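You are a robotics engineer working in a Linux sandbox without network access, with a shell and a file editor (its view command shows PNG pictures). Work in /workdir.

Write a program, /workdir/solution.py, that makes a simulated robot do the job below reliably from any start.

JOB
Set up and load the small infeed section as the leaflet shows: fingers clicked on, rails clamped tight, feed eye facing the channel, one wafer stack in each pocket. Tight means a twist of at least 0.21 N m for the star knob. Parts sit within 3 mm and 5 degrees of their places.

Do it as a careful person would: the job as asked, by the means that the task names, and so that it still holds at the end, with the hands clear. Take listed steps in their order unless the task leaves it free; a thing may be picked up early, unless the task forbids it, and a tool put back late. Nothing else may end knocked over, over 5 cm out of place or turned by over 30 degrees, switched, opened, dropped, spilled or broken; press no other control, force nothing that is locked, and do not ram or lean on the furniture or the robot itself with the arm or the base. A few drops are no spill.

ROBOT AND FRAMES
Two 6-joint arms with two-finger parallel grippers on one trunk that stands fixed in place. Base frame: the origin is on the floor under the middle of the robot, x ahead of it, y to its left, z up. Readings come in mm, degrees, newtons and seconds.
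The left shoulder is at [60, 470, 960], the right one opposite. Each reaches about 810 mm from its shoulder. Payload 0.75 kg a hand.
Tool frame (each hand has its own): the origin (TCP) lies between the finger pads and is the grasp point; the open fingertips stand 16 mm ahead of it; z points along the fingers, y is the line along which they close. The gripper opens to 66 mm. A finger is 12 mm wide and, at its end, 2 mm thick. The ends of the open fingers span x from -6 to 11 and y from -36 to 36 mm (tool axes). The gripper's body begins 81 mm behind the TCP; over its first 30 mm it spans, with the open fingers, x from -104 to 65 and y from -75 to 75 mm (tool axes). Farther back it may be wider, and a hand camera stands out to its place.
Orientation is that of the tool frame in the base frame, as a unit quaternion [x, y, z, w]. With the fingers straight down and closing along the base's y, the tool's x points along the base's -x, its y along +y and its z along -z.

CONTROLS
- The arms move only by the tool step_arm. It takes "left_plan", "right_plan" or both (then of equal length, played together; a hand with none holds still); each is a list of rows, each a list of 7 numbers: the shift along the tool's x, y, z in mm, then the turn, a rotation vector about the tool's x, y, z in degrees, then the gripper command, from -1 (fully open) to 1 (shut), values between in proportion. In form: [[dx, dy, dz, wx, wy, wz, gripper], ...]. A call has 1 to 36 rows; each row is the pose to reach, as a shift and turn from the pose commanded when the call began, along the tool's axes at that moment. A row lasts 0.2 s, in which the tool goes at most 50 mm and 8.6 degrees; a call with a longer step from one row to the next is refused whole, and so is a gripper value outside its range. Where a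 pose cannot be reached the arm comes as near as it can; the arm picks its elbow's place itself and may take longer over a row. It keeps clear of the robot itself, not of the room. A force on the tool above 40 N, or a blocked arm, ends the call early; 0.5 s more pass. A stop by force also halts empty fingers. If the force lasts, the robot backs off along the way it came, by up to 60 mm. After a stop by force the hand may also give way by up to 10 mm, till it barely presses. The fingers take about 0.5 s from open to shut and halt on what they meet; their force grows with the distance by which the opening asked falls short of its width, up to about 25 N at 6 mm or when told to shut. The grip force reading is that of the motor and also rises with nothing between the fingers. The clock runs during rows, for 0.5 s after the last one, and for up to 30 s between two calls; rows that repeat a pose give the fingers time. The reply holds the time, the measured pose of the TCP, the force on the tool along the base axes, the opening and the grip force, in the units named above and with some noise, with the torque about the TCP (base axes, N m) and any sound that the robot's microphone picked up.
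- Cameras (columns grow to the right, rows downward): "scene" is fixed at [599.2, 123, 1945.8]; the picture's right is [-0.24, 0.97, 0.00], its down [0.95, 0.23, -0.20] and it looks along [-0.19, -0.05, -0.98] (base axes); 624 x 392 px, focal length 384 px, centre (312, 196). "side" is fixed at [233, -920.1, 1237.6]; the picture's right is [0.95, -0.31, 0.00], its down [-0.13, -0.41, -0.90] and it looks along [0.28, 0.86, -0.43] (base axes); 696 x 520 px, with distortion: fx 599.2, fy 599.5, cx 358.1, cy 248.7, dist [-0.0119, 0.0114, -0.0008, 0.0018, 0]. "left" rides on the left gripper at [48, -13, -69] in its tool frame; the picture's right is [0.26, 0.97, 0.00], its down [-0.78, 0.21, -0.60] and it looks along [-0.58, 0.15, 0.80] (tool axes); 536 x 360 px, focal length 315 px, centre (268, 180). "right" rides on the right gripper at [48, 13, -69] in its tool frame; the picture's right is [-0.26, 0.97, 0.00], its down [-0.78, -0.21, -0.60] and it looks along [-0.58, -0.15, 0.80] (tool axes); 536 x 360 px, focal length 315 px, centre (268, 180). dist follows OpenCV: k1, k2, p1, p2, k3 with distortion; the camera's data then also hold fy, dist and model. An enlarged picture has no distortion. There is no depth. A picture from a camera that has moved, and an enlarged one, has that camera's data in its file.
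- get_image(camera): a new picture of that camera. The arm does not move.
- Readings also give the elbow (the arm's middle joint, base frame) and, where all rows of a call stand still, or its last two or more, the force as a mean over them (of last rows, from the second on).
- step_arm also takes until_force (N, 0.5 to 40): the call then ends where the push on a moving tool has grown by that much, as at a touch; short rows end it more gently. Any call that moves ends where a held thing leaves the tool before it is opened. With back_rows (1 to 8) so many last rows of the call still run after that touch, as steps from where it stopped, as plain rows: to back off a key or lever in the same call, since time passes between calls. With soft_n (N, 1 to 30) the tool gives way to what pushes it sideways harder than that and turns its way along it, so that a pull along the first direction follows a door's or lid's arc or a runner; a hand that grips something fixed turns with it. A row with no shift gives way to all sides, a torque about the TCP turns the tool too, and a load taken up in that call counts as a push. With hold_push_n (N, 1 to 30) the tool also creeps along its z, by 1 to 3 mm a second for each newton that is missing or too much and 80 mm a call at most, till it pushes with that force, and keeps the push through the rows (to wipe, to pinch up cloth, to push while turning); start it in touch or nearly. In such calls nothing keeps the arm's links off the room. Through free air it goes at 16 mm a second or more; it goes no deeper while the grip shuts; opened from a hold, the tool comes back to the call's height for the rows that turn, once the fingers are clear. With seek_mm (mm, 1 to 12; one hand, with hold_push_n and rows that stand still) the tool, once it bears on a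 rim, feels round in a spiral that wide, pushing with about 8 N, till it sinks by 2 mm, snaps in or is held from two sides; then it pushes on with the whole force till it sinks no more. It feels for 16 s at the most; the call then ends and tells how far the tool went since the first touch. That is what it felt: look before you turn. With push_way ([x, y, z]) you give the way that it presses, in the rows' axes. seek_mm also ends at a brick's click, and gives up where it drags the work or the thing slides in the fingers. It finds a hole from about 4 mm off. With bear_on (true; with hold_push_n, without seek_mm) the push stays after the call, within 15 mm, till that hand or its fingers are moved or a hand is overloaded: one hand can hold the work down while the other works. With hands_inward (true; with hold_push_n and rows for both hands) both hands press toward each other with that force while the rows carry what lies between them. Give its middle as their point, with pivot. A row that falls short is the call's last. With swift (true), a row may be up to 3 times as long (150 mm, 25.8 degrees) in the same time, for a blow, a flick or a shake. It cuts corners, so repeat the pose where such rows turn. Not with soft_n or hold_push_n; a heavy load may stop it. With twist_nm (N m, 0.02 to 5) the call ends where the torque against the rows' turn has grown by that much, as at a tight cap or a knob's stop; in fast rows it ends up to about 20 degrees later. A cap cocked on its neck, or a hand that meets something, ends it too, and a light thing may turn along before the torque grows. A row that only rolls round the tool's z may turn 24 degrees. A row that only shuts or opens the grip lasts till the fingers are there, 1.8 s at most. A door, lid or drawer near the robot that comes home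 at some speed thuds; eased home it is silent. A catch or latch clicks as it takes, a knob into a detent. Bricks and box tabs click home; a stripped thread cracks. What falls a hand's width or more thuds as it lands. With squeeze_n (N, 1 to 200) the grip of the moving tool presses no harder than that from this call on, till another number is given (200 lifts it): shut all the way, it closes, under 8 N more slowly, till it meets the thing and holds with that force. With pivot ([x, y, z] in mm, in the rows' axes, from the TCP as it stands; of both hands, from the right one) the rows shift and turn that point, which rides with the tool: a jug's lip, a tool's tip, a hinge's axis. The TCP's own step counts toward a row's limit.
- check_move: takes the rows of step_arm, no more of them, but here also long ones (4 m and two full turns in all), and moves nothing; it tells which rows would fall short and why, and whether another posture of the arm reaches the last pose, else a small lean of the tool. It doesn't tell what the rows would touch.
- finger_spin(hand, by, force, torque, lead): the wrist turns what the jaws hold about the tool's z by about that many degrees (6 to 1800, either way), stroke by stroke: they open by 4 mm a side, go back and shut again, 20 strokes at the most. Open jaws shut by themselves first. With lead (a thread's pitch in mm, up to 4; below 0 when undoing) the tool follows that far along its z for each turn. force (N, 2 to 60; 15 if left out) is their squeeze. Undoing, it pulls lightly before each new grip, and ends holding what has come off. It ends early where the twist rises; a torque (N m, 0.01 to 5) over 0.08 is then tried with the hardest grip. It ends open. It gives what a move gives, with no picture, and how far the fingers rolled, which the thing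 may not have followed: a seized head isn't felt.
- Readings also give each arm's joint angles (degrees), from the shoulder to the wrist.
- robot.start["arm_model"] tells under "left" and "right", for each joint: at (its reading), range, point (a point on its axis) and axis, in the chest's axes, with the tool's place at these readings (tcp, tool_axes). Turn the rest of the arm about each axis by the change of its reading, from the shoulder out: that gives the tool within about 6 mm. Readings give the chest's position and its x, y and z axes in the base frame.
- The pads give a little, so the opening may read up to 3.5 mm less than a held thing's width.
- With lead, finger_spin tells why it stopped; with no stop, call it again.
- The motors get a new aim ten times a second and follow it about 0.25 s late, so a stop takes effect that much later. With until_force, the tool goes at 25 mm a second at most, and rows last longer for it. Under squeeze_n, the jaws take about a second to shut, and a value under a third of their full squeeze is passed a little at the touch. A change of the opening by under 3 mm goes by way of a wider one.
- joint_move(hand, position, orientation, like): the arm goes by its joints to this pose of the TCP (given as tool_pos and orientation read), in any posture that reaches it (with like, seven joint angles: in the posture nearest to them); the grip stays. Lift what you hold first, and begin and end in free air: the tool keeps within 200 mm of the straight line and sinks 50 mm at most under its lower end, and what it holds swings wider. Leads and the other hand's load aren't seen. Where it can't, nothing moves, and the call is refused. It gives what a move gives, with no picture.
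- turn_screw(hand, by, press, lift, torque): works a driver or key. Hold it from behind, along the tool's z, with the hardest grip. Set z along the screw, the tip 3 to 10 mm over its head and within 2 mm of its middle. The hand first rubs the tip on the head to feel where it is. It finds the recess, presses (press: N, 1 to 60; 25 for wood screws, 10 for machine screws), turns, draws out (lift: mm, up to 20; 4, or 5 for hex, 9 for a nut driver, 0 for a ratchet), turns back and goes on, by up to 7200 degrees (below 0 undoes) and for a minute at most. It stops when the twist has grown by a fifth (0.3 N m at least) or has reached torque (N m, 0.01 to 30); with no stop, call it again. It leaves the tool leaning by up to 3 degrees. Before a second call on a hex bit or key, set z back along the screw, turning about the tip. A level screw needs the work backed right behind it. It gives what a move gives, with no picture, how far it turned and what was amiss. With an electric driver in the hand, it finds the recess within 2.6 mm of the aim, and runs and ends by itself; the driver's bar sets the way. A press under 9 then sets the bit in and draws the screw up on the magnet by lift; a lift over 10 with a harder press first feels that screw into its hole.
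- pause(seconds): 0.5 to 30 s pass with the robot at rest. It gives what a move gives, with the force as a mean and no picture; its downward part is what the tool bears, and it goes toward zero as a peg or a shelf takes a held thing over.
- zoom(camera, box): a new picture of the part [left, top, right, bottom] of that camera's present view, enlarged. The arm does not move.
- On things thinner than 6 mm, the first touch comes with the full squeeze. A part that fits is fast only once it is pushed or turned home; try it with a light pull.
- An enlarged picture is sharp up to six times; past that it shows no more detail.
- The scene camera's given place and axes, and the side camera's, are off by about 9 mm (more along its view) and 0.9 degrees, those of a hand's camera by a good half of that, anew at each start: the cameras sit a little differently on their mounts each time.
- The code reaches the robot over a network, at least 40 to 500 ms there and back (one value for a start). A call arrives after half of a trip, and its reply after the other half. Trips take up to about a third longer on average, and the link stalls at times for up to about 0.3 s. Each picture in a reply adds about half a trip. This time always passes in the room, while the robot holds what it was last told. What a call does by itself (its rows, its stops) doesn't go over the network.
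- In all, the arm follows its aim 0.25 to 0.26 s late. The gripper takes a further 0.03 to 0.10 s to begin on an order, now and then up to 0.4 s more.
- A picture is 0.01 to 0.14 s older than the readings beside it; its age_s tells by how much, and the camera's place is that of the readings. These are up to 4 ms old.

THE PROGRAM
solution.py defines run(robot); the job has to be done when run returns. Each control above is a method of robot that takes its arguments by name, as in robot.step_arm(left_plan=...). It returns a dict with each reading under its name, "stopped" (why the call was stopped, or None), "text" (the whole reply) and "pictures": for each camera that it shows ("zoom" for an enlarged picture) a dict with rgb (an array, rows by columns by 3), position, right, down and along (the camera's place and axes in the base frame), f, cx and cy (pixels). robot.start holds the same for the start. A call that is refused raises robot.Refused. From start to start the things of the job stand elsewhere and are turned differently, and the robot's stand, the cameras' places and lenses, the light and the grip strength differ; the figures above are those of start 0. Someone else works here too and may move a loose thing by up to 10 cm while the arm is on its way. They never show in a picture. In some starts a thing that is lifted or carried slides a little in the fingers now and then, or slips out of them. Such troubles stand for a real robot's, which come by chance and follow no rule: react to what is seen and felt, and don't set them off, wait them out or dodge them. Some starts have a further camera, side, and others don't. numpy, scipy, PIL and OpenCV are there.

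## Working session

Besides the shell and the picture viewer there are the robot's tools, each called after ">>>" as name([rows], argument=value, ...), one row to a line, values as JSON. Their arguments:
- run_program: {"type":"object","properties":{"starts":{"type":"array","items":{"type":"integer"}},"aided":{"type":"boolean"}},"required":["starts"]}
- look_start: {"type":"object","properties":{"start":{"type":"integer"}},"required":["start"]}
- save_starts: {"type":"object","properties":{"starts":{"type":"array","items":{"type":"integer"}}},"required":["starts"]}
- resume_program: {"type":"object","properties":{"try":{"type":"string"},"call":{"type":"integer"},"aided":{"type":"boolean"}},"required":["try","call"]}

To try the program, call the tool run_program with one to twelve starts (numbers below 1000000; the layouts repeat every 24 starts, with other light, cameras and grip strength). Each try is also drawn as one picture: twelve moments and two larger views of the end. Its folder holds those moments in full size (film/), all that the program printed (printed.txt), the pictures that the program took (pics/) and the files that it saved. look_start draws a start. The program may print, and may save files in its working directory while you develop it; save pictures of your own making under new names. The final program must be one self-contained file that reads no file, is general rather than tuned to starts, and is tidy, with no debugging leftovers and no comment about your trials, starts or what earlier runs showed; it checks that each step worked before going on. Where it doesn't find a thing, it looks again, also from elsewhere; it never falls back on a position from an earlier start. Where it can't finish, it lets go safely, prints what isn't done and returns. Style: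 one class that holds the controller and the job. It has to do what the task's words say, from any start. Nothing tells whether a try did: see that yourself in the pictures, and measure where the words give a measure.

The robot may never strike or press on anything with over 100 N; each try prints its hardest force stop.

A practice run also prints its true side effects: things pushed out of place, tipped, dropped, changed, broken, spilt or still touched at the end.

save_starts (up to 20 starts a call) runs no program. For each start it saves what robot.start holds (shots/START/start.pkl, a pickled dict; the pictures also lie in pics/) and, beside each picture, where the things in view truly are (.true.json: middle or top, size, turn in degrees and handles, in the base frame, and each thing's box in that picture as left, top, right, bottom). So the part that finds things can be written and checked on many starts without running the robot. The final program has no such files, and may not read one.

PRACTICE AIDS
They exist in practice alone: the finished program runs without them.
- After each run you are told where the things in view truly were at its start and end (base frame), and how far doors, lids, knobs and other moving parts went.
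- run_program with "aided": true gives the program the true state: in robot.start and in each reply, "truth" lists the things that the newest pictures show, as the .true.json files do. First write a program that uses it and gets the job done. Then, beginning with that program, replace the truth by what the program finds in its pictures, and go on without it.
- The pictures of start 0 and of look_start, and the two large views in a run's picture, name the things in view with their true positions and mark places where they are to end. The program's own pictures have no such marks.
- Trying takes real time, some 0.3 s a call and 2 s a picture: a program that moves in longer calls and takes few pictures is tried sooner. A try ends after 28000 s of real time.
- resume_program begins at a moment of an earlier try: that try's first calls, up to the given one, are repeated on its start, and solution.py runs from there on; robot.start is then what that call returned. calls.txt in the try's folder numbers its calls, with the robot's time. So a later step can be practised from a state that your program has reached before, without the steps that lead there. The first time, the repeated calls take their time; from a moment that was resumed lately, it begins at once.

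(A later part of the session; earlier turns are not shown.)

```bash
cd /workdir && cat src/b2_parts.py && cat dev/debug.py dev/log.py dev/full.py dev/drop.py
```

```text
# ---------------------------------------------------------------------------- the bed and its parts

TABLE = 740.0
DECK = 45.6
PITCH = 78.0
HOLE = 156.0  # from a rail's middle
STUDS = [(x, y) for x in (46.5, -46.5) for y in (HOLE, -HOLE)]
STUD_TOP = 73.6
THREAD = 1.25
KNOB_RISE = 7.9  # a knob that rests on its stud stands so much higher than a tight one
FREE_RUN = 2090.0  # degrees by which it then turns before it comes near the rail
KNOB_OPENING = 42.0
SEATED, TIGHT = 0.22, 0.3  # N m at which a quick and a slow stroke on a knob end
RAIL_LANE = TABLE + 112  # the height at which a rail is carried
# How a finger's foot enters the channel, which is hardly wider than it: shift across, height over its place, lean.
CHANNEL_ENTRY = [(-1.7, 18, 2), (-1.7, 16.5, 4), (-1.7, 14, 4), (-1.7, 12, 4), (-0.7, 12, 4), (0.3, 12, 4),
                 (1.2, 12, 4), (1, 11.5, 2), (0.3, 11, 0), (0, 11, 0)]
NOTCH = 360 / 14  # the jaws fit a knob again after this angle
POST = np.array([86.5, -39.1, 0.0])
PLATFORM = solid(box((-200, 180), 620, (800, 833)))
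SHOULDERS = joined(*(solid(box(60, 60, (-130, 30)) + shoulder(hand)) for hand in HANDS))
FLIPS = [shift(), turn("x", 180), turn("y", 180), turn("z", 180)]
LENS = box((10.5, 10.5), 4.5, (2.5, 7.5))[:4]


def peg(x, y, low, high, taper):
    return np.r_[box(x, y, (low, high - 2 * taper)), rectangle(x - taper, y - taper, high)]


def bed_shape():
    """The bed; its origin lies on the table under its middle, and the channel runs along y."""
    pieces = [solid(box(73, 254, (0, 29.7)), creases=False), solid(box(10.9, 14.8, (0, 63.4)) + POST),
              solid(peg(2.7, 4.95, 63.4, 71.7, 1.15) + POST)]
    pieces += [solid(drum(3.95, DECK - 2, STUD_TOP, stud, 16), creases=False) for stud in STUDS]
    for side in (-1, 1):
        pieces += [solid(box((8.5, 74.9), 259.9, (32.2, DECK)) * [side, 1, 1]),
                   solid(box(73, (252, 259.9), (0, 32.2)) * [1, side, 1])]
        pieces += [solid(box((70, 92.8), (197, 223), (0, 3.5)) * [side, end, 1], creases=False) for end in (-1, 1)]
        pieces += [solid(drum(5, 0, 9, (84 * side, y), 6), drawn=False) for y in (-210, 210)]
    for y in PITCH * np.arange(-3, 4):
        pieces += [outline(rectangle(7.5, (y - 13, y + 13), 30.7), UP),
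                   solid(peg(2.95, 2.95, 30.7, 38.6, 1.3) + [0, y, 0])]
    return joined(*pieces)


def knob_shape():
    angles = np.array([-1, -0.5, -0.25, 0, 0.25, 0.5, 1]) * np.pi / 7
    radii = np.array([12, 13.7, 14.7, 15.1, 14.7, 13.7, 12])
    lobe = np.r_[np.c_[radii * np.cos(angles), radii * np.sin(angles)], [[0, 0]]]
    lobe = solid(np.array([[*point, z] for point in lobe for z in (2, 13)]), creases=False)
    lobe.edges = lobe.edges[np.minimum(lobe.edges[:, 0], lobe.edges[:, 3]) > 1]
    return joined(*(placed(lobe, turn("z", k * 360 / 7)) for k in range(7)), solid(drum(12.2, 2, 13), drawn=False),
                  solid(drum(9.15, -13, 3), creases=False))


def grip(at, yaw, tilt, width, cost=0.0, depth=8.0, askew=0.0):
    """A way to hold a part, in its frame: the pads meet at `at`, and the tool leans by `tilt` to point toward `yaw`."""
    pose = shift(*at) @ turn("z", yaw) @ turn("y", 180 - tilt) @ turn("x", askew) @ shift(-PAD[0], 0, -depth)
    return SimpleNamespace(pose=pose, width=width, cost=cost)


def presses(kind):
    """Ways to press on a part's top with the lowest corner of the shut jaws, if need be short of its middle."""
    top = kind.rests[0][2, 3]
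    return [SimpleNamespace(
        pose=turn("z", yaw) @ grip((-short, 0, top), 0, tilt, 0, depth=15.2).pose @ shift(-4.5 * np.sign(tilt)),
        width=0, cost=abs(tilt) / 15 + 3 * short)
        for yaw in range(0, 360, 6) for tilt in range(-69, 70, 3) for short in ((0, 3, 6, 9) if kind is EYE else (0,))]


def across(length, width, yaw):
    """How far the jaws must open for a rectangle when the tool points toward `yaw`."""
    return length * abs(np.sin(yaw * RAD)) + width * abs(np.cos(yaw * RAD))


def eye_grips():
    """The eye is held by two faces, or across two corners where its post is only just within reach."""
    faces = [(yaw, tilt, height, depth, cost) for yaw in (0, 90, 180, 270) for height, depth, cost, tilts in (
        (7, 8, 0, range(-50, 71, 5)), (10, 10, 1, range(-50, 71, 5)), (0, 8, 1, (-135, -90, -45, 45, 90, 135, 180)))
        for tilt in tilts]
    corners = [(180 + side * yaw, tilt, height, depth, cost + 0.2 * abs(yaw - 34)) for side in (-1, 1)
               for yaw in (22, 28, 33, 35, 37, 39) for tilt in (40, 45, *np.arange(49, 71, 1.5))
               for height, depth, cost in ((7, 8, 5), (10, 10, 7), (12, 11.5, 11), (13, 13, 19))]
    return [grip((0, 0, height), yaw, tilt, across(18.8, 27.4, yaw), cost, depth)
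            for yaw, tilt, height, depth, cost in faces + corners]


def kind_of(name, shape, tint, rests=(), **traits):
    """A kind of part.

    `turns` leave it the same, `looks` leave its outline so, and `rests` are how it may lie if fallen. The
    `rough_grips` only serve to fetch it from an awkward spot. At `clear` mm over its place it touches nothing, and
    down to `seat` it slides freely. Once there, it is seen within `leeway` of its place (mm along each axis, and
    degrees of turn).
    """
    corners = np.concatenate(shape.corners)
    usual = dict(face=shape, turns=FLIPS[:1], looks=traits.get("turns", FLIPS[:1]), yaws=range(0, 180, 15),
                 rough_grips=[], squeeze=200, clicks=False, leeway=(3.5, 3.5, 4, 8))
    return SimpleNamespace(
        name=name, shape=shape, tint=tint, points=skin([corners], 8), radius=np.linalg.norm(corners, axis=1).max(),
        rests=[shift(z=-apply(rest, corners)[:, 2].min()) @ rest for rest in (shift(), *rests)], **{**usual, **traits})


BED = bed_shape()
BED_BULK = joined(solid(box(74.9, 259.9, (0, DECK))), solid(box(10.9, 14.8, (0, 63.4)) + POST))
PARTS_ROOM = solid(box(2000, 2000, (0, TABLE + 52)))  # what the parts may fill as long as they aren't found
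LEAFLET_ROOM = solid(np.r_[rectangle((90, 400), 340, 0), rectangle((230, 400), 340, 270)])  # likewise, the leaflet
LEAFLET = kind_of("leaflet", placed(solid(box(1.5, 210.5, 149), rough=1.5), turn("y", 30)), "pale",
                  yaws=range(-12, 13, 2))
LEAFLET_STAND = solid(np.r_[rectangle((-82, 160), 218, -134), rectangle((74, 82), 218, 136)])
FINGER = kind_of(
    "finger", joined(solid(box(12, 7.5, (-24.4, -12.4)), 0.5), solid(box(5, 7.5, (-12.4, 24.4)), 1.0)), "pale",
    places=[shift(0, PITCH * k, 55.1) @ turn("z", 90) for k in (0, -1, 1, -2, 2, -3, 3)],
    grips=[grip((0, 0, height), yaw, tilt, across(10, 15, yaw), cost, depth) for yaw in (0, 90)
           for tilt in range(-60, 61, 5) for height, depth, cost in ((12, 8, 0), (17, 8, 1), (12, 11.5, 2))],
    rough_grips=[*(grip((0, 0, height), yaw, tilt, across(10, 15, yaw), 2 + 0.1 * abs(wrap(yaw, 90)), 11.5)
                   for yaw in range(0, 180, 10) for tilt in range(-60, 61, 4) for height in (14, 20)),
                 *(grip((0, 0, height), yaw, tilt, across(10, 15, yaw), 2 + 0.2 * abs(wrap(yaw, 90)), 11.5)
                   for yaw in (-20, 0, 20, 70, 90, 110) for tilt in range(70, 291, 10) for height in (0, 16))],
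    turns=FLIPS[::3], rests=[turn("x", 90), turn("x", -90), turn("y", 100.8), turn("y", -100.8)],
    clear=19, seat=3.5, clicks=True)
RAIL = kind_of(
    "rail", joined(solid(box(250, 20, 9)), *(outline(ring(4.8, 9, (x, 0)), UP) for x in (-HOLE, HOLE))), "pale",
    places=[shift(x, 0, DECK + 9) @ turn("z", 90) for x in (46.5, -46.5)],
    grips=[*(grip((x, 0, 3.5), yaw, tilt, 40 + 0.3 * abs(askew), 1.5 * abs(askew) + 2 * (x < 150), askew=askew)
             for x in (117, 195, 225, 242) for yaw in (0, 180) for tilt in range(-30, 61, 5)
             for askew in (0, -3, 3, -6, 6, -9, 9)),
           *(grip((241, 0, 3.5), yaw + aside, tilt, 40 + 0.3 * abs(aside), 0.5 + 0.1 * abs(aside))
             for yaw in (0, 180) for tilt in range(30, 61, 5) for aside in (-12, -9, -6, 6, 9, 12))],
    rough_grips=[grip((0, 0, 3.5), yaw, tilt, 40) for yaw in (0, 180) for tilt in range(0, 61, 5)],
    yaws=np.arange(78, 103, 1.5), face=solid(box(250, 20, (8.8, 9)), creases=False), clear=33, seat=-0.5,
    leeway=(7, 3.5, 3, 5))
KNOB = kind_of(
    "knob", knob_shape(), "dark", places=[shift(*stud, DECK + 31) for stud in STUDS],
    grips=[grip((0, 0, 7), yaw, tilt, 29.5) for yaw in (90, 270)
           for tilt in (*range(-50, 61, 5), -150, -135, -120, -90, 90, 120, 135, 150, 180)],
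    rough_grips=[*(grip((0, 0, 10), yaw, tilt, 30, 2, 11.5) for yaw in (90, 103, 270, 283)
                   for tilt in (*range(-60, 61, 3), *range(70, 291, 10))),
                 *(grip((0, 0, 0), yaw, 0, 27, 4, askew=askew) for yaw in range(0, 50, 7) for askew in (-90, 90))],
    turns=[turn("z", k * 360 / 7) for k in range(7)], yaws=range(0, 50, 10),
    rests=[turn("y", 180), turn("y", -90), turn("y", -71.5), turn("z", 180) @ turn("y", -90),
           turn("z", 180) @ turn("y", -71.5)], clear=KNOB_RISE + 6.5, seat=KNOB_RISE - 0.5, leeway=(3, 3, KNOB_RISE + 3, 90))
EYE = kind_of(
    "eye", solid(box(9.25, 13.7, 16.1), 1.0), "blue", places=[shift(*POST[:2], 79.5) @ turn("z", 180)],
    grips=eye_grips(), looks=FLIPS, rests=[turn("x", 90), turn("y", -90)],
    rough_grips=[grip((0, 0, 11), yaw, tilt, across(18.8, 27.4, yaw), 2 + 0.1 * abs(wrap(yaw, 90)), 11)
                 for yaw in range(0, 360, 10) for tilt in range(-60, 61, 4)],
    clear=13, seat=3.5, clicks=True, leeway=(5, 5, 7, 12))
STACK = kind_of(
    "stack", solid(drum(24, -25.7, 25.7)[:, [2, 0, 1]], creases=False, rough=0.6), "pale",
    places=[shift(0, PITCH * k, DECK + 22.6) @ turn("z", 90) for k in (0.5, -0.5, 1.5, -1.5, 2.5, -2.5)],
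    grips=[grip((0, 0, 18), 90, 0, 52, 1, 11),
           *(grip((x, 0, 1), 0, tilt, 48.4, 1 + abs(x) / 8, 11) for tilt in range(-60, 61, 5) for x in (-8, 0, 8))],
    rough_grips=[grip((0, 0, 8), 90, 0, 52),
                 *(grip((0, 0, 19), 90 + yaw, 0, 52 + 0.4 * abs(yaw) + 0.2 * abs(askew), 5, 11, askew)
                   for yaw in (-14, -7, 0, 7, 14) for askew in (-12, 0, 12)),
                 *(grip((x, 0, 3), yaw, tilt, 48.4 + 0.4 * abs(yaw), 3 + abs(yaw) / 5, 11)
                   for x in (-16, 0, 16) for yaw in (-15, 0, 15) for tilt in range(-60, 61, 5))],
    turns=[flip @ turn("x", roll) for flip in FLIPS[::3] for roll in range(0, 360, 6)], rests=[turn("y", 90)],
    looks=FLIPS[::3], squeeze=6.5, clear=38, seat=0.8, leeway=(2.7, 7, 4, 5))
KINDS = [FINGER, RAIL, KNOB, EYE, STACK]



import pickle, time, traceback
np.set_printoptions(precision=2, suppress=True, linewidth=220)
_out = open('out.txt', 'w')
import builtins
def P(*a): builtins.print(*a, file=_out, flush=True)
def draw(view, fits, scale=1):
    im = cv2.resize(view.rgb.astype(np.uint8), None, fx=scale, fy=scale, interpolation=cv2.INTER_CUBIC)
    for fit in fits:
        if not fit.count: continue
        uv = (pixels(view, apply(fit.pose, fit.points)) + .5) * scale - .5
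        for p, m in zip(uv, fit.met): cv2.circle(im, (int(p[0] * 16), int(p[1] * 16)), 16, (0, 255, 0) if m else (255, 0, 255), -1, cv2.LINE_AA, 4)
    return im
def slim(view, **kw):
    return dict(rgb=view.rgb.astype(np.uint8), f=view.f, cx=view.centre[0] + .5, cy=view.centre[1] + .5, position=view.read[:3, 3], right=view.read[:3, 0], down=view.read[:3, 1], along=view.read[:3, 2],
                pose=view.pose, covered=np.packbits(view.covered > 0), hand=view.arm.name if view.arm else None, joints=getattr(view, 'joints', None), **kw)
def extra(reply):
    return [l for l in reply['text'].split('\n') if not l.startswith(('left_', 'right_', 'chest', 'time_s')) and 'joints allow' not in l and not l.startswith('stops so far')]
class Timed:
    def __init__(s, r): s.r = r; s.start = r.start; s.Refused = r.Refused; s.t = {}; s.n = 0; s.truth = r.start.get('truth'); s.t0 = time.time()
    def __getattr__(s, name):
        def f(**kw):
            t = time.time(); s.n += 1; out = getattr(s.r, name)(**kw); e = s.t.setdefault(name, [0, 0]); e[0] += 1; e[1] += time.time() - t
            if name in ('get_image', 'zoom'): s.truth = out.get('truth')
            return out
        return f
    def report(s): return {k: (n, round(t)) for k, (n, t) in s.t.items()}, round(time.time() - s.t0), round(time.process_time())
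def checkpoint(s, tag):
    for a in s.arms:
        if a.wide: a.wide = SimpleNamespace(size=a.wide.size, f=a.wide.f, centre=a.wide.centre)
    pickle.dump({k: v for k, v in s.__dict__.items() if k not in ('robot', 'data', 'ground')}, open(f'cp_{s.robot.n}.pkl', 'wb')); P('CHECKPOINT', tag, s.robot.n, s.reply['time_s'])
def restore(s, path):
    s.__dict__.update(pickle.load(open(path, 'rb'))); s.robot.n = int(path.split('_')[-1][:-4])
    s.__dict__.setdefault('lost', [])
    for p in s.parts + [a.part for a in s.arms if a.part]: p.kind = {k.name: k for k in KINDS}[p.kind.name]; [p.__dict__.setdefault(*kv) for kv in dict(doubt=0., shifts=0, merit=1., sure=True, fast=p.place is not None and (p.kind is not KNOB or p.__dict__.get("tight"))).items()]
    s.ground = ground_of(s.things())
def resume(s):
    import glob
    for f in sorted(glob.glob('/workdir/runs/*/out.txt'))[::-1]:
        for l in open(f):
            if l.startswith('CHECKPOINT') and abs(float(l.split()[-1]) - s.robot.start['time_s']) < 4:
                p = f.replace('out.txt', 'cp_%s.pkl' % l.split()[-2]); r = pickle.load(open(p, 'rb'))['reply']
                if all(np.abs(np.subtract(r[h + '_tool_pos'], s.robot.start[h + '_tool_pos'])).max() < 3 for h in HANDS): restore(s, p); P('RESUMED', p); return p
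    raise Exception('no checkpoint at %s' % s.robot.start['time_s'])
def side(s, p, tag, mag=6, cam='side'):
    if not hasattr(s, 'fixed_' + cam): v = view_of(s.robot.get_image(camera=cam)['pictures'][cam]); setattr(s, 'fixed_' + cam, SimpleNamespace(size=v.size, f=v.f, centre=v.centre, read=v.read))
    v = getattr(s, 'fixed_' + cam); h = v.size / 2 / mag; m = np.clip(pixels(v, apply(inverse(v.read), p)), h, v.size - h)
    im = s.robot.zoom(camera=cam, box=np.r_[m - h, m + h].astype(int).tolist())['pictures']['zoom']['rgb']; save(tag, im)
_count = [0]
def save(tag, im): _count[0] += 1; cv2.imwrite(f'v{_count[0]:03d}_{tag}.jpg', np.asarray(im, np.uint8)[..., ::-1])
def state(s, arm, tag, ref=None):
    r = s.reply; n = arm.name; T = s.tool(arm)
    P(' ', tag, r['time_s'], 'pos', T[:3, 3] - (0 if ref is None else ref[:3, 3]), '' if ref is None else between(ref, T)[3:], 'F', r[n + '_force'], 'T', r[n + '_torque'], 'op', r[n + '_opening'], r[n + '_gripper_force'], r['stopped'] or '', extra(r) or '')
def near(s, p):
    t = min(s.robot.truth or [dict(centre=[0, 0, 0], yaw=0, tilt=0, name='')], key=lambda t: np.linalg.norm(np.array(t['centre']) - p)); return t['name'][-6:], t['centre'], t['yaw'], t['tilt']

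_last = {}
_judge, _search = judge, search
def judge(view, kind, fresh, fit, screens):
    _judge(view, kind, fresh, fit, screens); _last.setdefault('fits', []).append(fit); _last['view'] = view; return fit
def search(view, *a, **k):
    fit = _search(view, *a, **k); _last.setdefault('found', []).append(fit); _last['found'] = _last['found'][-4:]; _last['sview'] = view; return fit
def print(*a, **k):
    import builtins
    builtins.print(*a, **k) if 'file' in k else P('#### PRINT', *a)
def pstr(T): return '%s yaw %.1f tilt %.1f' % (T[:3, 3].round(1), heading(T[:, 0]), angle_between(T[:3, 2], UP))
def tstr(T): return 'tilt %.0f head %.0f' % (angle_between(T[:3, 2], -UP), heading(-T[:, 0]))
def vs_truth(s, kind, T):
    ts = [t for t in s.robot.truth or [] if kind.name in t['name']]
    if not ts: return ''
    t = min(ts, key=lambda t: np.linalg.norm(t['centre'] - T[:3, 3])); d = T[:3, 3] - t['centre']
    return '' if np.linalg.norm(d) > 40 else 'TRUE d %s %.1f t%s' % (d.round(1), wrap(heading(T[:, 0]) - t['yaw'], 360 / 7 if kind is KNOB else 180), t['tilt'])
class Stream:
    f = open('stream.pkl', 'wb')
    def append(s, d): pickle.dump(d, s.f); s.f.flush()
class Logged(Infeed):
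    data = Stream(); keep = False
    def t(s): return '[%d %.0f]' % (s.robot.n, s.reply['time_s'])
    def note(s, reply):
        super().note(reply)
        if reply is not s.robot.start and extra(reply): P('   !', s.t(), [x[:150] for x in extra(reply)])
    def locate(s, arm, part, *a):
        _last['fits'] = []; before = part.pose; was = part.merit; ok = super().locate(arm, part, *a); fit = max(_last['fits'], key=lambda f: f.merit); v = _last['view']
        save(part.kind.name + ('' if part.place is None else '_pl') + ('' if ok else '_no'), draw(v, [fit])); s.data.append(slim(v, what='zoom', kind=part.kind.name, guess=before, ok=ok, n=_count[0], hue=v.hue, seen=was, place=part.place, fallen=part.fallen, bed=s.bed, parts=[(p.kind.name, p.pose) for p in s.parts if p is not part]))
        P('   locate v%03d' % _count[0], arm.name[0], part.kind.name, ok, 'merit %.2f sup %.2f n %d' % (fit.merit, fit.support, fit.count), pstr(part.pose), 'moved', (part.pose - before)[:3, 3].round(1), vs_truth(s, part.kind, part.pose), part.votes if part.kind is EYE else '',
          '' if part.place is None else 'OFF ' + pstr(inverse(s.bed @ part.kind.places[part.place]) @ part.pose)); return ok
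    def scan(s, view, *a):
        t = time.process_time(); s.data.append(slim(view, what='wide', hue=view.hue, n=_count[0] + 1, bed=s.bed, parts=[(p.kind.name, p.pose) for p in s.parts])); save('wide', view.rgb); n = _count[0]; super().scan(view, *a)
        P('  scan v%03d' % n, s.t(), view.arm.name, view.pose[:3, 3].round(), 'missing', [s.missing(k) for k in KINDS], 'cpu %.1f' % (time.process_time() - t))
    def route(s, part, place, *a):
        g = super().route(part, place, *a); P(' ROUTE', s.t(), part.kind.name, part.pose[:3, 3].round(), g.arm.name, tstr(part.pose @ g.grip.pose), 'w %.1f' % g.grip.width, apply(g.grip.pose, PAD).round(), '->', g.place, g.goal[:3, 3].round(), tstr(g.goal @ g.grip.pose), np.array(g.costs)); return g
    def take(s, part, choices):
        try: super().take(part, choices)
        finally: P('  take', s.t(), [(a.opening, s.reply[a.name + '_gripper_force'], between(part.pose @ g.pose, s.tool(a)).round(1)) for a, g in choices])
    def sight_held(s, arm):
        H = arm.hold; _last['found'] = []
        try: super().sight_held(arm)
        finally:
            v = _last['sview']; save('held', draw(v, _last['found'][:1])); s.data.append(slim(v, what='held', kind=arm.part.kind.name, n=_count[0], hold=H, mount=s.mount(arm), opening=arm.opening, hue=v.hue))
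            P('   held v%03d' % _count[0], arm.opening, *['%.2f %s' % (f.support, between(shift(*PAD), s.mount(arm) @ f.pose @ inverse(H) @ shift(*PAD)).round(1)) for f in _last['found']], vs_truth(s, arm.part.kind, s.tool(arm) @ arm.hold))
    def sight_bed(s, view):
        a = view.arm; T0 = inverse(s.bed) @ s.tool(a); ok = super().sight_bed(view)
        if a.part:
            f = _last['found'][-1]; save('bed', draw(view, [f])); P('   bed v%03d' % _count[0], ok, '%.2f %d' % (f.support, f.count), 'local', (inverse(f.pose) @ inverse(s.mount(a)) - T0)[:3, 3], 'learnt', (inverse(s.bed) @ s.tool(a) - T0)[:3, 3])
        return ok
    def off(s, goal): return [((s.tool(a) - T)[:3, 3].round(1), s.reply[a.name + '_force'][2]) for a, T in s.tools_for(goal)]
    def lower(s, goal, *a):
        b = s.off(goal); ok = super().lower(goal, *a); P('  lower', s.t(), ok, *b, '->', *s.off(goal)); return ok
    def rub(s, goal, r):
        b = s.off(goal); super().rub(goal, r); P('   rub', r, *b, '->', *s.off(goal))
    def withdraw(s, arms):
        b = [a.opening for a in arms]; super().withdraw(arms); P('   withdraw', s.t(), b, [(round(33 * (1 - a.jaws), 1), a.opening) for a in arms])
    def click(s, arm, tool):
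        n = s.robot.n; ok = super().click(arm, tool); P('  click', s.t(), ok, s.robot.n - n, (s.tool(arm) - tool)[:3, 3].round(1), s.reply[arm.name + '_force'], 'pops', s.pops); return ok
    def swing(s, arm, knob, start, end, pace, **o):
        r = super().swing(arm, knob, start, end, pace, **o)
        if o: P('   swing', s.t(), '%.0f..%.0f -> %.0f pace %.1f z %.1f' % (start, end, r, pace, knob[2, 3] - s.bed[2, 3]), (s.tool(arm) - screwed(knob, r) @ arm.grip.pose)[:3, 3].round(1), arm.opening, s.reply[arm.name + '_gripper_force'], s.reply[arm.name + '_torque'][2])
        return r
    def advance(s):
        checkpoint(s, s.undone()); super().advance()
    def prepare(s):
        super().prepare(); P('bed', s.t(), pstr(s.bed), 'leaflet', s.leaflet.corners[0][:2].mean(0) - s.bed[:3, 3], [a.errors[:6] for a in s.arms])
    def dump(s):
        pickle.dump(dict(bed=s.bed, leaflet=s.leaflet, errors=[a.errors for a in s.arms], parts=[(p.kind.name, p.pose) for p in s.parts]), open('data.pkl', 'wb')); import resource; P(s.robot.report(), s.t(), resource.getrusage(0).ru_maxrss // 1024, 'MB')

def run(robot):
    s = Logged(Timed(robot)); P(time.strftime('%X'))
    try:
        if robot.start['time_s'] > 1: resume(s)
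        else: s.prepare()
        s.work(); s.finish()
    except Exception: P(traceback.format_exc())
    s.dump(); P(time.strftime('%X'), s.undone())

def run(robot):
    s = Logged(Timed(robot)); P(time.strftime('%X'))
    try:
        if robot.start['time_s'] > 1: resume(s)
        else: s.prepare()
        rng = np.random.default_rng(int(abs(s.bed[0, 3]) * 1000))
        for kind, how in DROPS:
            if not s.lost and not any(p.fallen for p in s.loose(kind)):
                checkpoint(s, 'drop')
                part = min(s.loose(kind), key=lambda p: s.awkwardness(p, s.things(p)) + rng.uniform(0, 3))
                place = s.open_places(kind)[0]
                if kind is EYE: s.find_lens(part)
                leg = s.route(part, place); s.take(part, [(leg.arm, leg.grip)]); a = leg.arm
                if how == 'deck':
                    s.ground = ground_of(s.things()); spot = apply(s.bed, [-42, rng.uniform(-20, 120), DECK])
                    ws = [s.ways(kind, shift(*spot) @ turn('z', y) @ kind.rests[0], [leg.grip]) for y in range(0, 360, 15)]; h = int(a is s.arms[1])
                    w = min(ws, key=lambda w: w.costs[h, 0]); s.set_down(w.tools[h, 0] @ inverse(leg.grip.pose))
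                    P('DROPPED on deck', pstr(part.pose)); part.pose = shift(rng.uniform(-30, 10), rng.choice([-70, 70])) @ part.pose; s.lose(part); s.rest(a)
            if a.part:
                T = shift(z=55) @ s.tool(a); s.glide([(a, T)], 12)
                an = rng.uniform(0, 6.28); s.glide([(a, T @ nudge([0, 0, 0, 22 * np.cos(an), 22 * np.sin(an), 0]))], 15)
                a.part = None; s.lost.append((s.tool(a) @ a.hold)[:3, 3]); s.set_jaws([a], 66, 5)
                P('DROPPED', kind.name, s.lost[-1].round())
            known = [p for p in s.parts if not p.fallen]; place = s.open_places(kind)[0]
            for attempt in range(4):
                checkpoint(s, 'recover')
                try:
                    s.recover(); s.find_missing()
                    part = [p for p in s.loose(kind) if not any(p is q for q in known)][0]
                    P('FOUND', kind.name, pstr(part.pose), part.fallen)
                    other = s.obstacle(part)
                    if other: s.move(other)
                    s.move(part, place); P('DONE', kind.name); break
                except RuntimeError as e: print('mishap', e)
            else:
                s.recover(); s.lost = []
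                for p in s.parts: p.fallen = False
                if any(map(s.missing, KINDS)): break
        s.finish()
    except Exception: P(traceback.format_exc())
    s.dump(); P(time.strftime('%X'), s.undone())
DROPS = ((FINGER, 'deck'), (FINGER, 'drop'), (FINGER, 'deck'), (EYE, 'drop'))
```

```bash
cd /workdir && cat src/e3_handling.py src/e2_choosing.py
```

```text
    # ------------------------------------------------------------------------ taking and letting go

    def holders(self):
        return [arm for arm in self.arms if arm.part]

    def tools_for(self, pose, height=0.0):
        """The goals for the arms at which the held part is so high over this pose."""
        return [(arm, shift(z=height) @ pose @ inverse(arm.hold)) for arm in self.holders()]

    def check_holds(self):
        for arm in self.holders():
            if not is_gripped(arm, arm.part.kind):
                name, arm.part = arm.part.kind.name, None
                self.lost.append((self.tool(arm) @ arm.hold)[:3, 3])
                raise RuntimeError(f"the {name} slipped out of the {arm.name} hand")

    def open_round(self, arm, pose, width):
        """Lets the jaws open, during the next move, as far round a part as there is room at this pose."""
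        costs = pose_costs(arm, self.ground, np.array([shift(z=-5) @ pose] * len(SLACKS)), width + SLACKS, 9)
        self.set_jaws([arm], width + SLACKS[::-1][np.argmin((costs - 0.25 * SLACKS)[::-1])], 0)

    def check_room(self, arm, planned, goal, width):
        """Raises if the goal has become much more awkward than the pose that was planned, or quite another."""
        before, now = pose_costs(arm, self.ground, np.array([planned, goal]), width + SLACKS[-1], 0.7)
        if now > before + 20 or distance(planned, goal) > 140:
            raise RuntimeError(f"the {arm.name} hand's grip has to be planned anew")

    def hover(self, arm, part, grip):
        """Brings the open jaws before the part; over a rail, so that the camera sees a hole or an end."""
        self.ground = ground_of(self.things())
        self.set_jaws([arm], grip.width + 30, 0)
        along = grip.pose[0, 3] * (part.kind is RAIL)
        pose = part.pose @ shift(np.sign(along) * max(0, HOLE - abs(along))) @ grip.pose @ shift(z=-45)
        self.travel(arm, self.raised(arm, pose, 8), alone=part.kind is not RAIL)

    def approach(self, arm, part, grip):
        """Brings the hand before the part and fits that once more, from close by."""
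        self.hover(arm, part, grip)
        if self.locate(arm, part):
            return
        if part.kind is not RAIL and any(self.locate(view.arm, part) for view in self.views_round(part)):
            raise RuntimeError(f"the {part.kind.name} was hard to see")
        self.lose(part)
        raise RuntimeError(f"the {part.kind.name} is no longer where it was")

    def straddle(self, arm, part, grip, planned):
        """Sets the open jaws round the part."""
        goal = part.pose @ grip.pose
        self.ground = ground_of(self.things(part))
        self.check_room(arm, planned @ grip.pose, goal, grip.width)
        self.open_round(arm, goal, grip.width)
        arm.grip, arm.low = grip, True
        for pose, pace, within in ((way_out(goal, 25), 10, (1, 1, 4)), (goal, 6, (0.7, 0.7, 1.5))):
            self.glide([(arm, pose)], pace)
            self.settle([(arm, pose)], within)
        miss = between(goal, self.tool(arm))
        if np.linalg.norm(miss[:3]) > 4 + 2 * shakiness(arm.joints):
            raise RuntimeError(f"the {arm.name} hand did not get round the {part.kind.name}")
        arm.hold = inverse(grip.pose @ nudge(miss * [1, 0, 1, 0, 1, 0]))

    def take(self, part, choices):
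        """Grips the part with each of the arms in the way given for it."""
        part.trouble += 1
        for arm, grip in choices:
            planned = part.pose
            self.approach(arm, part, grip)
            part.pose = nearest(part.pose @ np.array(part.kind.turns), planned)
            if arm is not choices[0][0] and abs(between(planned, part.pose)[0]) > 4 + 2 * part.trouble:
                raise RuntimeError(f"the two hands see the {part.kind.name} in different places")
            self.straddle(arm, part, grip, planned)
        arms = [arm for arm, _ in choices]
        self.set_jaws(arms, 0, 3, squeeze_n=part.kind.squeeze)
        if not all(is_gripped(arm, part.kind) and arm.opening < arm.grip.width + 3 for arm in arms):
            raise RuntimeError(f"a grip on the {part.kind.name} failed")
        self.forget(part)
        for arm in arms:
            arm.part = part

    def sight_held(self, arm):
        """Finds how the part sits in the jaws, where it may have slid."""
        kind, mount = arm.part.kind, self.mount(arm)
        at = [0.85 * arm.grip.pose[0, 3], 0, 0] if kind is RAIL else [0, 0, 0]
        view = self.look(arm, apply(self.tool(arm) @ arm.hold, at), 2.5 * kind.radius)
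        view.covered[:] = 0
        screens = [solid(body, drawn=False).planes[0] @ mount for body in jaw_bodies(arm.opening)]
        pad = inverse(arm.hold) @ shift(*PAD)
        firm, slid = (search(view, kind.shape, inverse(mount) @ arm.hold, spread(mm, degrees, pad), screens)
                      for mm, degrees in (((1, 0.5, 1), (1, 1.2, 1.5)), ((4, 0.6, 4), (3, 8, 4))))
        fit = slid if slid.support > firm.support + 0.1 else firm
        if fit.support < 0.45 or arm.opening < arm.grip.width - 4.5:
            raise RuntimeError(f"the {kind.name} sits askew in the {arm.name} hand")
        arm.hold = mount @ fit.pose

    def height_over(self, goal):
        return max((self.tool(arm) - tool)[2, 3] for arm, tool in self.tools_for(goal))

    def rub(self, goal, radius):
        """Moves the held part round in a small circle under a light push, against the drift that a push brings."""
        offsets = np.r_[ring(radius, 0, count=10), [[0, 0, 0]]] + max(self.height_over(goal) - 5, -1) * UP
        paths = []
        for arm, tool in self.tools_for(goal):
            drift = np.clip((self.tool(arm) - tool)[:3, 3], -2, 2) * [0.6, 0.6, 0]
            paths.append((arm, [self.joints_at(arm, shift(*offset - drift) @ tool) for offset in offsets]))
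        self.follow(*paths)

    def enter_channel(self, arm, goal):
        """Slides a finger's foot, far edge first, off the deck into the channel; gives the height that is left."""
        foot = pose_of(apply(goal, -FINGER.rests[0][:3, 3]), self.bed)
        tool = inverse(foot) @ goal @ inverse(arm.hold)
        self.follow((arm, [self.joints_at(arm, foot @ shift(x, 0, z) @ turn("y", lean) @ tool)
                           for x, z, lean in CHANNEL_ENTRY]))
        return CHANNEL_ENTRY[-1][1]

    def lower(self, goal, start, end):
        """Lowers the held part from one height over the goal to another; tells whether it got there."""
        kind = self.holders()[0].part.kind
        lag = 7.0 if kind is RAIL else 2.7
        for height in np.linspace(start, end, int((start - end) / 10) + 2)[1:]:
            for radius in (0, 0.9, 0, 2.0, 0):
                if radius:
                    self.rub(goal, radius)
                else:
                    self.glide(self.tools_for(goal, height), 4)
                if self.height_over(goal) < height + lag and (not radius or kind is EYE):
                    break
            else:
                return False
        return True

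    def click(self, arm, tool):
        """Presses down at this pose, harder by steps, until a part is heard to snap home. The press stays on."""
        for force in (0, 2.5, 5, 8, 12):
            self.play([(arm, self.aims_for(arm, [self.joints_at(arm, tool)] * 3, -force * UP))])
            if self.heard[-1:] in (["snap"], ["click"]):
                return True
        return False

    def release(self, pose, place=None):
        """Lets go of the held part, which then has this pose, and lifts the jaws off it."""
        arms = self.holders()
        part = arms[0].part
        part.pose, part.place = pose, place
        part.fallen &= part.kind is EYE or not is_upright(part.kind, pose)
        self.parts.append(part)
        for arm in arms:
            arm.part = None
        self.withdraw(arms)

    def withdraw(self, arms):
        for arm in arms:
            self.open_round(arm, self.tool(arm), arm.grip.width)
            arm.low = False
        self.play([(arm, [arm.aim] * 2) for arm in arms])
        self.glide([(arm, way_out(self.tool(arm), 28)) for arm in arms], 7)
        self.ground = ground_of(self.things())

    def carry(self, goal, height):
        """Brings the held part to so high over the goal; a rail goes level, in both hands."""
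        arm = self.holders()[0]
        if arm.part.kind is not RAIL:
            self.travel(*self.tools_for(goal, height)[0])
            return
        lane = self.tools_for(lifted(goal, RAIL_LANE))
        for goals in ([(each, lifted(self.tool(each), tool[2, 3])) for each, tool in lane], lane,
                      self.tools_for(goal, height)):
            if not any(self.glide(goals, 10) for _ in range(3)):
                raise RuntimeError("a rail is held up")
            self.settle(goals, 5)

    def set_down(self, goal):
        self.carry(goal, 12)
        self.lower(goal, 12, -0.5)
        self.release(goal)

    def set_in(self, goal, place):
        """Lines the held part up over its place and sets it in; where it catches, it tries again a little aside."""
        part, on_bed = self.holders()[0].part, inverse(self.bed) @ goal
        kind, planned = part.kind, self.tools_for(goal, part.kind.seat)
        clear = kind.clear + 8 * max(shakiness(self.joints_at(*plan)) for plan in planned)
        self.carry(goal, clear + 4)
        for arm in self.holders():
            self.sight_bed(self.look(arm))
        for aside in ((0, 0), (-1.1, 0), (0, 0), (1.1, 0), (-0.5, 1.3), (-0.5, -1.3)):
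            for arm in self.holders():
                self.sight_held(arm)
            if kind is EYE:
                on_bed = inverse(self.bed) @ self.best_lean(self.holders()[0])
            goal = self.bed @ shift(*aside) @ on_bed
            for (arm, before), (_, tool) in zip(planned, self.tools_for(goal, kind.seat)):
                self.check_room(arm, before, tool, arm.grip.width)
            self.settle(self.tools_for(goal, clear), (1, 1.6, 2.5) if kind is RAIL else (0.5, 0.5, 2))
            self.heard = []
            if self.lower(goal, self.enter_channel(self.holders()[0], goal) if kind is FINGER else clear, kind.seat):
                part.fast = self.click(*self.tools_for(goal)[0]) if kind.clicks else kind is not KNOB
                if kind is KNOB:
                    goal = self.start_thread(shift(z=kind.seat) @ goal)
                elif not kind.clicks:
                    self.settle(self.tools_for(goal, kind.seat), (2, 1.1, 3.5) if kind is STACK else 4)
                if part.fast or not kind.clicks or self.height_over(goal) < 5:
                    self.release(self.bed @ EYE.places[0] if kind is EYE else goal, place)
                    return
            self.glide(self.tools_for(goal, clear + 4), 6)
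        raise RuntimeError(f"the {kind.name} does not go into its place")

    # ------------------------------------------------------------------------ turning the knobs

    def stroke_angle(self, arm, knob, near):
        """The clockwise angle, close to `near`, by which the tool stands turned about the knob."""
        return near + wrap(-heading((inverse(knob) @ self.tool(arm) @ inverse(arm.grip.pose))[:, 0]) - near)

    def swing(self, arm, knob, start, end, pace, **options):
        """Turns the tool about a knob between two clockwise angles, following its thread; gives the angle reached."""
        angles = np.linspace(start, end, int(abs(end - start) / pace) + 2)[1:]
        path = [self.joints_at(arm, screwed(knob, angle) @ arm.grip.pose) for angle in angles]
        if self.follow((arm, path), swift=bool(pace > 8), **options):
            return end
        return self.stroke_angle(arm, knob, (start + end) / 2)

    def start_thread(self, knob):
        """Gives the knob its first turn on the stud while still holding it; gives its new pose."""
        arm = self.holders()[0]
        angle = np.clip(strokes(arm, self.ground, knob, [arm.grip])[0][0] - NOTCH, NOTCH, 4 * NOTCH)
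        arm.part.turned = self.swing(arm, knob, 0, angle, 7, twist_nm=TIGHT)
        return screwed(knob, arm.part.turned)

    def stroke(self, arm, part, zero, span, by, hard):
        """Grips the knob, turns it by up to so many degrees and lets go; the tool keeps within `span` of `zero`."""
        knob, quick = lifted(zero, part.pose[2, 3]), 5.2 / max(abs(arm.grip.pose[2, 0]), 0.26)
        start = (3 - heading((inverse(knob) @ part.pose)[:, 0])) % NOTCH - 3
        start += NOTCH * max(0, (span - by - start + NOTCH) // (2 * NOTCH))
        knob = knob @ shift(z=THREAD * start / 360)
        self.swing(arm, knob, self.stroke_angle(arm, knob, span / 2), start, quick)
        tool = screwed(knob, start) @ arm.grip.pose
        self.settle([(arm, tool)], (1.2, 1.2, 2) if hard else (2, 2, 3.5))
        if distance(self.tool(arm), tool) > 12:
            raise RuntimeError(f"the {arm.name} hand did not get round the knob again")
        self.set_jaws([arm], 0 if hard else 25.5, 1, squeeze_n=KNOB.squeeze)
        end = self.swing(arm, knob, start, min(start + by, max(span, start + 15)), 3 if hard else quick,
                         twist_nm=TIGHT if hard else SEATED)
        resisted = "torque" in self.stopped
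        part.pose, part.turned = screwed(part.pose, end - start), part.turned + end - start
        self.set_jaws([arm], KNOB_OPENING, 1)
        return resisted

    def tighten(self, part):
        """Runs a knob down by quick, light strokes, then twists it slowly with a hard grip until it twice refuses.

        It refuses when the twist reaches TIGHT, or when it is seen not to have followed, as the jaws slip only above.
        """
        self.ground = ground_of(self.things(part))
        ways = self.ways_at(KNOB, part.place, KNOB.grips)
        hand, k = np.unravel_index((ways.costs + 3 * ways.tools[..., 2, 2]).argmin(), ways.costs.shape)
        arm, grip, span = self.arms[hand], KNOB.grips[k], ways.angles[hand, k]
        zero = ways.tools[hand, k] @ inverse(grip.pose)
        part.pose = nearest(part.pose @ np.array(KNOB.turns), screwed(zero, span / 2))
        self.approach(arm, part, grip)
        self.straddle(arm, part, grip, part.pose)
        refusals = 0
        for _ in range(int(FREE_RUN / max(span, 15)) + 20):
            hard = refusals > 0 or part.turned > FREE_RUN - 1
            by = 18 if refusals else 40 if hard else FREE_RUN - part.turned
            refused = self.stroke(arm, part, zero, span, by, hard)
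            expected = part.pose
            if (hard or refused) and self.locate(arm, part):
                refused |= abs(between(expected, part.pose)[5]) > 7
            refusals = (refusals + (1 if hard else 0.5)) * refused
            if refusals >= 2:
                break
        self.withdraw([arm])
        if refusals < 2 or part.pose[2, 3] > zero[2, 3] + 2.5:
            raise RuntimeError("a knob does not run down tight")
        part.fast = True

    # ------------------------------------------------------------------------ choosing what to do

    def open_places(self, kind):
        taken = [part.place for part in self.parts if part.kind is kind]
        return [place for place in range(len(kind.places)) if place not in taken]

    def ways(self, kind, pose, grips):
        """The costs and tool poses, by arm and grip, of holding a part that has this pose."""
        costs, tools = zip(*(holds(arm, self.ground, kind, pose, grips) for arm in self.arms))
        return SimpleNamespace(costs=np.array(costs), tools=np.array(tools), place=None)

    def ways_at(self, kind, place, grips):
        """Likewise for a part in its place. There a knob is to be turned, and a far eye may go on leaning."""
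        pose = self.bed @ kind.places[place]
        ways = self.ways(kind, pose, grips)
        if kind is KNOB:
            ways.angles, ways.tools = map(np.array, zip(*(strokes(arm, self.ground, pose, grips) for arm in self.arms)))
            ways.costs = 250 / (ways.angles + 1)
        for (k, arm), angle in itertools.product(enumerate(self.arms), range(18) if kind is EYE else ()):
            costs, tools = holds(arm, self.ground, kind, shift(z=kind.seat) @ leaned(pose, arm.name, angle), grips)
            better = costs + 3 + 0.6 * angle < ways.costs[k]
            ways.costs[k, better] = costs[better] + 3 + 0.6 * angle
            ways.tools[k, better] = shift(z=-kind.seat) @ tools[better]
        ways.costs[:, len(kind.grips):], ways.place = np.inf, place
        return ways

    def best_lean(self, arm):
        """The pose in which the eye goes onto its post best, as it now sits in the jaws."""
        held = SimpleNamespace(pose=inverse(arm.hold), width=arm.grip.width, cost=0)
        return self.ways_at(EYE, 0, [held]).tools[int(arm is self.arms[1]), 0] @ arm.hold

    def stops(self, kind, grips, near, count, fallen=False, hindered=None):
        """Ways to set a part down in the open, on the table or on the bare deck, and clear of one that it hinders."""
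        spots = grid(self.bed[:3, 3] - [100, 0, 0], (150, 470), 10).reshape(-1, 3)
        spots = np.r_[spots[spots[:, 0] > self.front], apply(self.bed, grid([-42, 0, DECK], (0, 240), 10)[0])]
        for point in apply(hindered.pose, hindered.kind.points) if hindered else ():
            spots = spots[np.linalg.norm(spots - point, axis=1) > 110]
        spots = free_spots(self.ground, kind, spots, near, count)
        if not spots:
            raise RuntimeError(f"there is no room to set the {kind.name} down")
        yaws = range(0, 360, 15) if fallen or kind is EYE else kind.yaws
        return [self.ways(kind, shift(*spot) @ turn("z", yaw) @ rest, grips)
                for spot in spots for rest in (kind.rests if fallen else kind.rests[:1]) for yaw in yaws]

    def awkwardness(self, part, things):
        self.ground = ground_of(things)
        if part.kind is RAIL:
            return max(cost for cost, _ in self.rail_grips(part))
        return self.ways(part.kind, part.pose, part.kind.grips + part.kind.rough_grips).costs.min()

    def obstacle(self, part):
        """The loose part, if there is one, that keeps the hands from this one."""
        cost = self.awkwardness(part, self.things(part))
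        for other in self.parts if cost > 15 else ():
            if (other.place is None and other.kind is not RAIL and other.shifts < 2
                    and np.linalg.norm((other.pose - part.pose)[:3, 3]) < 150 + part.kind.radius
                    and self.awkwardness(part, self.things(part, other)) < cost - 8
                    and self.awkwardness(other, self.things(other)) < cost - 8):
                return other
        return None

    def choose(self, kind):
        """The next place to fill, and the loose part that suits it best with the other places in mind."""
        parts, places = self.loose(kind), self.open_places(kind)
        if kind is RAIL:
            return min(parts, key=lambda rail: self.awkwardness(rail, self.things(rail)) + 5 * rail.trouble), places[0]
        self.ground = ground_of(self.things())
        ends = [self.ways_at(kind, place, kind.grips).costs for place in places]
        table = np.zeros((len(places), len(parts)))
        for k, part in enumerate(parts):
            self.ground = ground_of(self.things(part))
            start = self.ways(kind, part.pose, kind.grips).costs
            table[:, k] = [min((start + end).min(), start.min() + end.min() + DETOUR_COST, HOPELESS) for end in ends]
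            table[0, k] += min(start.min(), HOPELESS) + 5 * part.trouble
            table[:, k] -= [9 * HOPELESS * (distance(pose_of(part.pose[:3, 3], place), place) < 30)
                            for place in self.bed @ np.array(kind.places)[places]]
        return parts[linear_sum_assignment(table)[1][0]], places[0]

    def route(self, part, place, hindered=None):
        """The first leg of the part's best way to its place or, with no place, to where it is easy to take."""
        kind = part.kind
        self.ground = ground_of(self.things(part))
        rough = self.ways(kind, part.pose, kind.rough_grips).costs.min(0)
        grips = kind.grips + [kind.rough_grips[k] for k in np.argsort(rough)[:8]]
        start = self.ways(kind, part.pose, grips)
        if place is None:
            ends = self.stops(kind, grips, [400, np.sign(part.pose[1, 3]) * 450, TABLE], 2, hindered=hindered)
            costs = np.array([ways.costs + ways.costs.min() for ways in ends])
        else:
            ends = [self.ways_at(kind, place, grips)]
            if (start.costs + ends[0].costs).min() > start.costs.min() + ends[0].costs.min() + DETOUR_COST:
                ends += self.stops(kind, grips, [380, (self.bed @ kind.places[place])[1, 3] / 3, TABLE], 3)
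                ends += self.stops(kind, grips, [400, part.pose[1, 3], TABLE], 1, part.fallen)
            costs = np.array([ways.costs for ways in ends])
            further = np.r_[0, np.full(len(ends) - 1, np.inf)][:, None, None]
            for _ in range(3):
                further[1:] = DETOUR_COST + (costs[1:] + (costs + further).min(0)).min((1, 2), keepdims=True)
            costs += further
        totals = start.costs + costs
        if totals.min() > HOPELESS:
            raise RuntimeError(f"there is no way to bring the {kind.name} to its place")
        stop, hand, k = np.unravel_index(totals.argmin(), totals.shape)
        part.pose, goal = (ways.tools[hand, k] @ inverse(grips[k].pose) for ways in (start, ends[stop]))
        return SimpleNamespace(arm=self.arms[hand], grip=grips[k], goal=goal, place=ends[stop].place,
                               costs=(start.costs[hand, k], ends[stop].costs[hand, k]))

    def rail_grips(self, part):
        """For each arm, the cost and the grip of its best way to bring its own end of a rail to the next place."""
        goal = self.bed @ RAIL.places[self.open_places(RAIL)[0]]
        poses = nearest([part.pose @ flip for flip in FLIPS], goal), goal
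        choices = []
        for arm, flip in zip(self.arms, FLIPS[::3]):
            grips = [SimpleNamespace(pose=flip @ g.pose, width=g.width, cost=g.cost) for g in RAIL.grips]
            costs = sum(holds(arm, self.ground, RAIL, pose, grips)[0] for pose in poses)
            costs += 0.3 * holds(arm, self.ground, RAIL, lifted(poses[0], RAIL_LANE), grips)[0]
            choices.append((costs.min(), grips[costs.argmin()]))
        return choices
```

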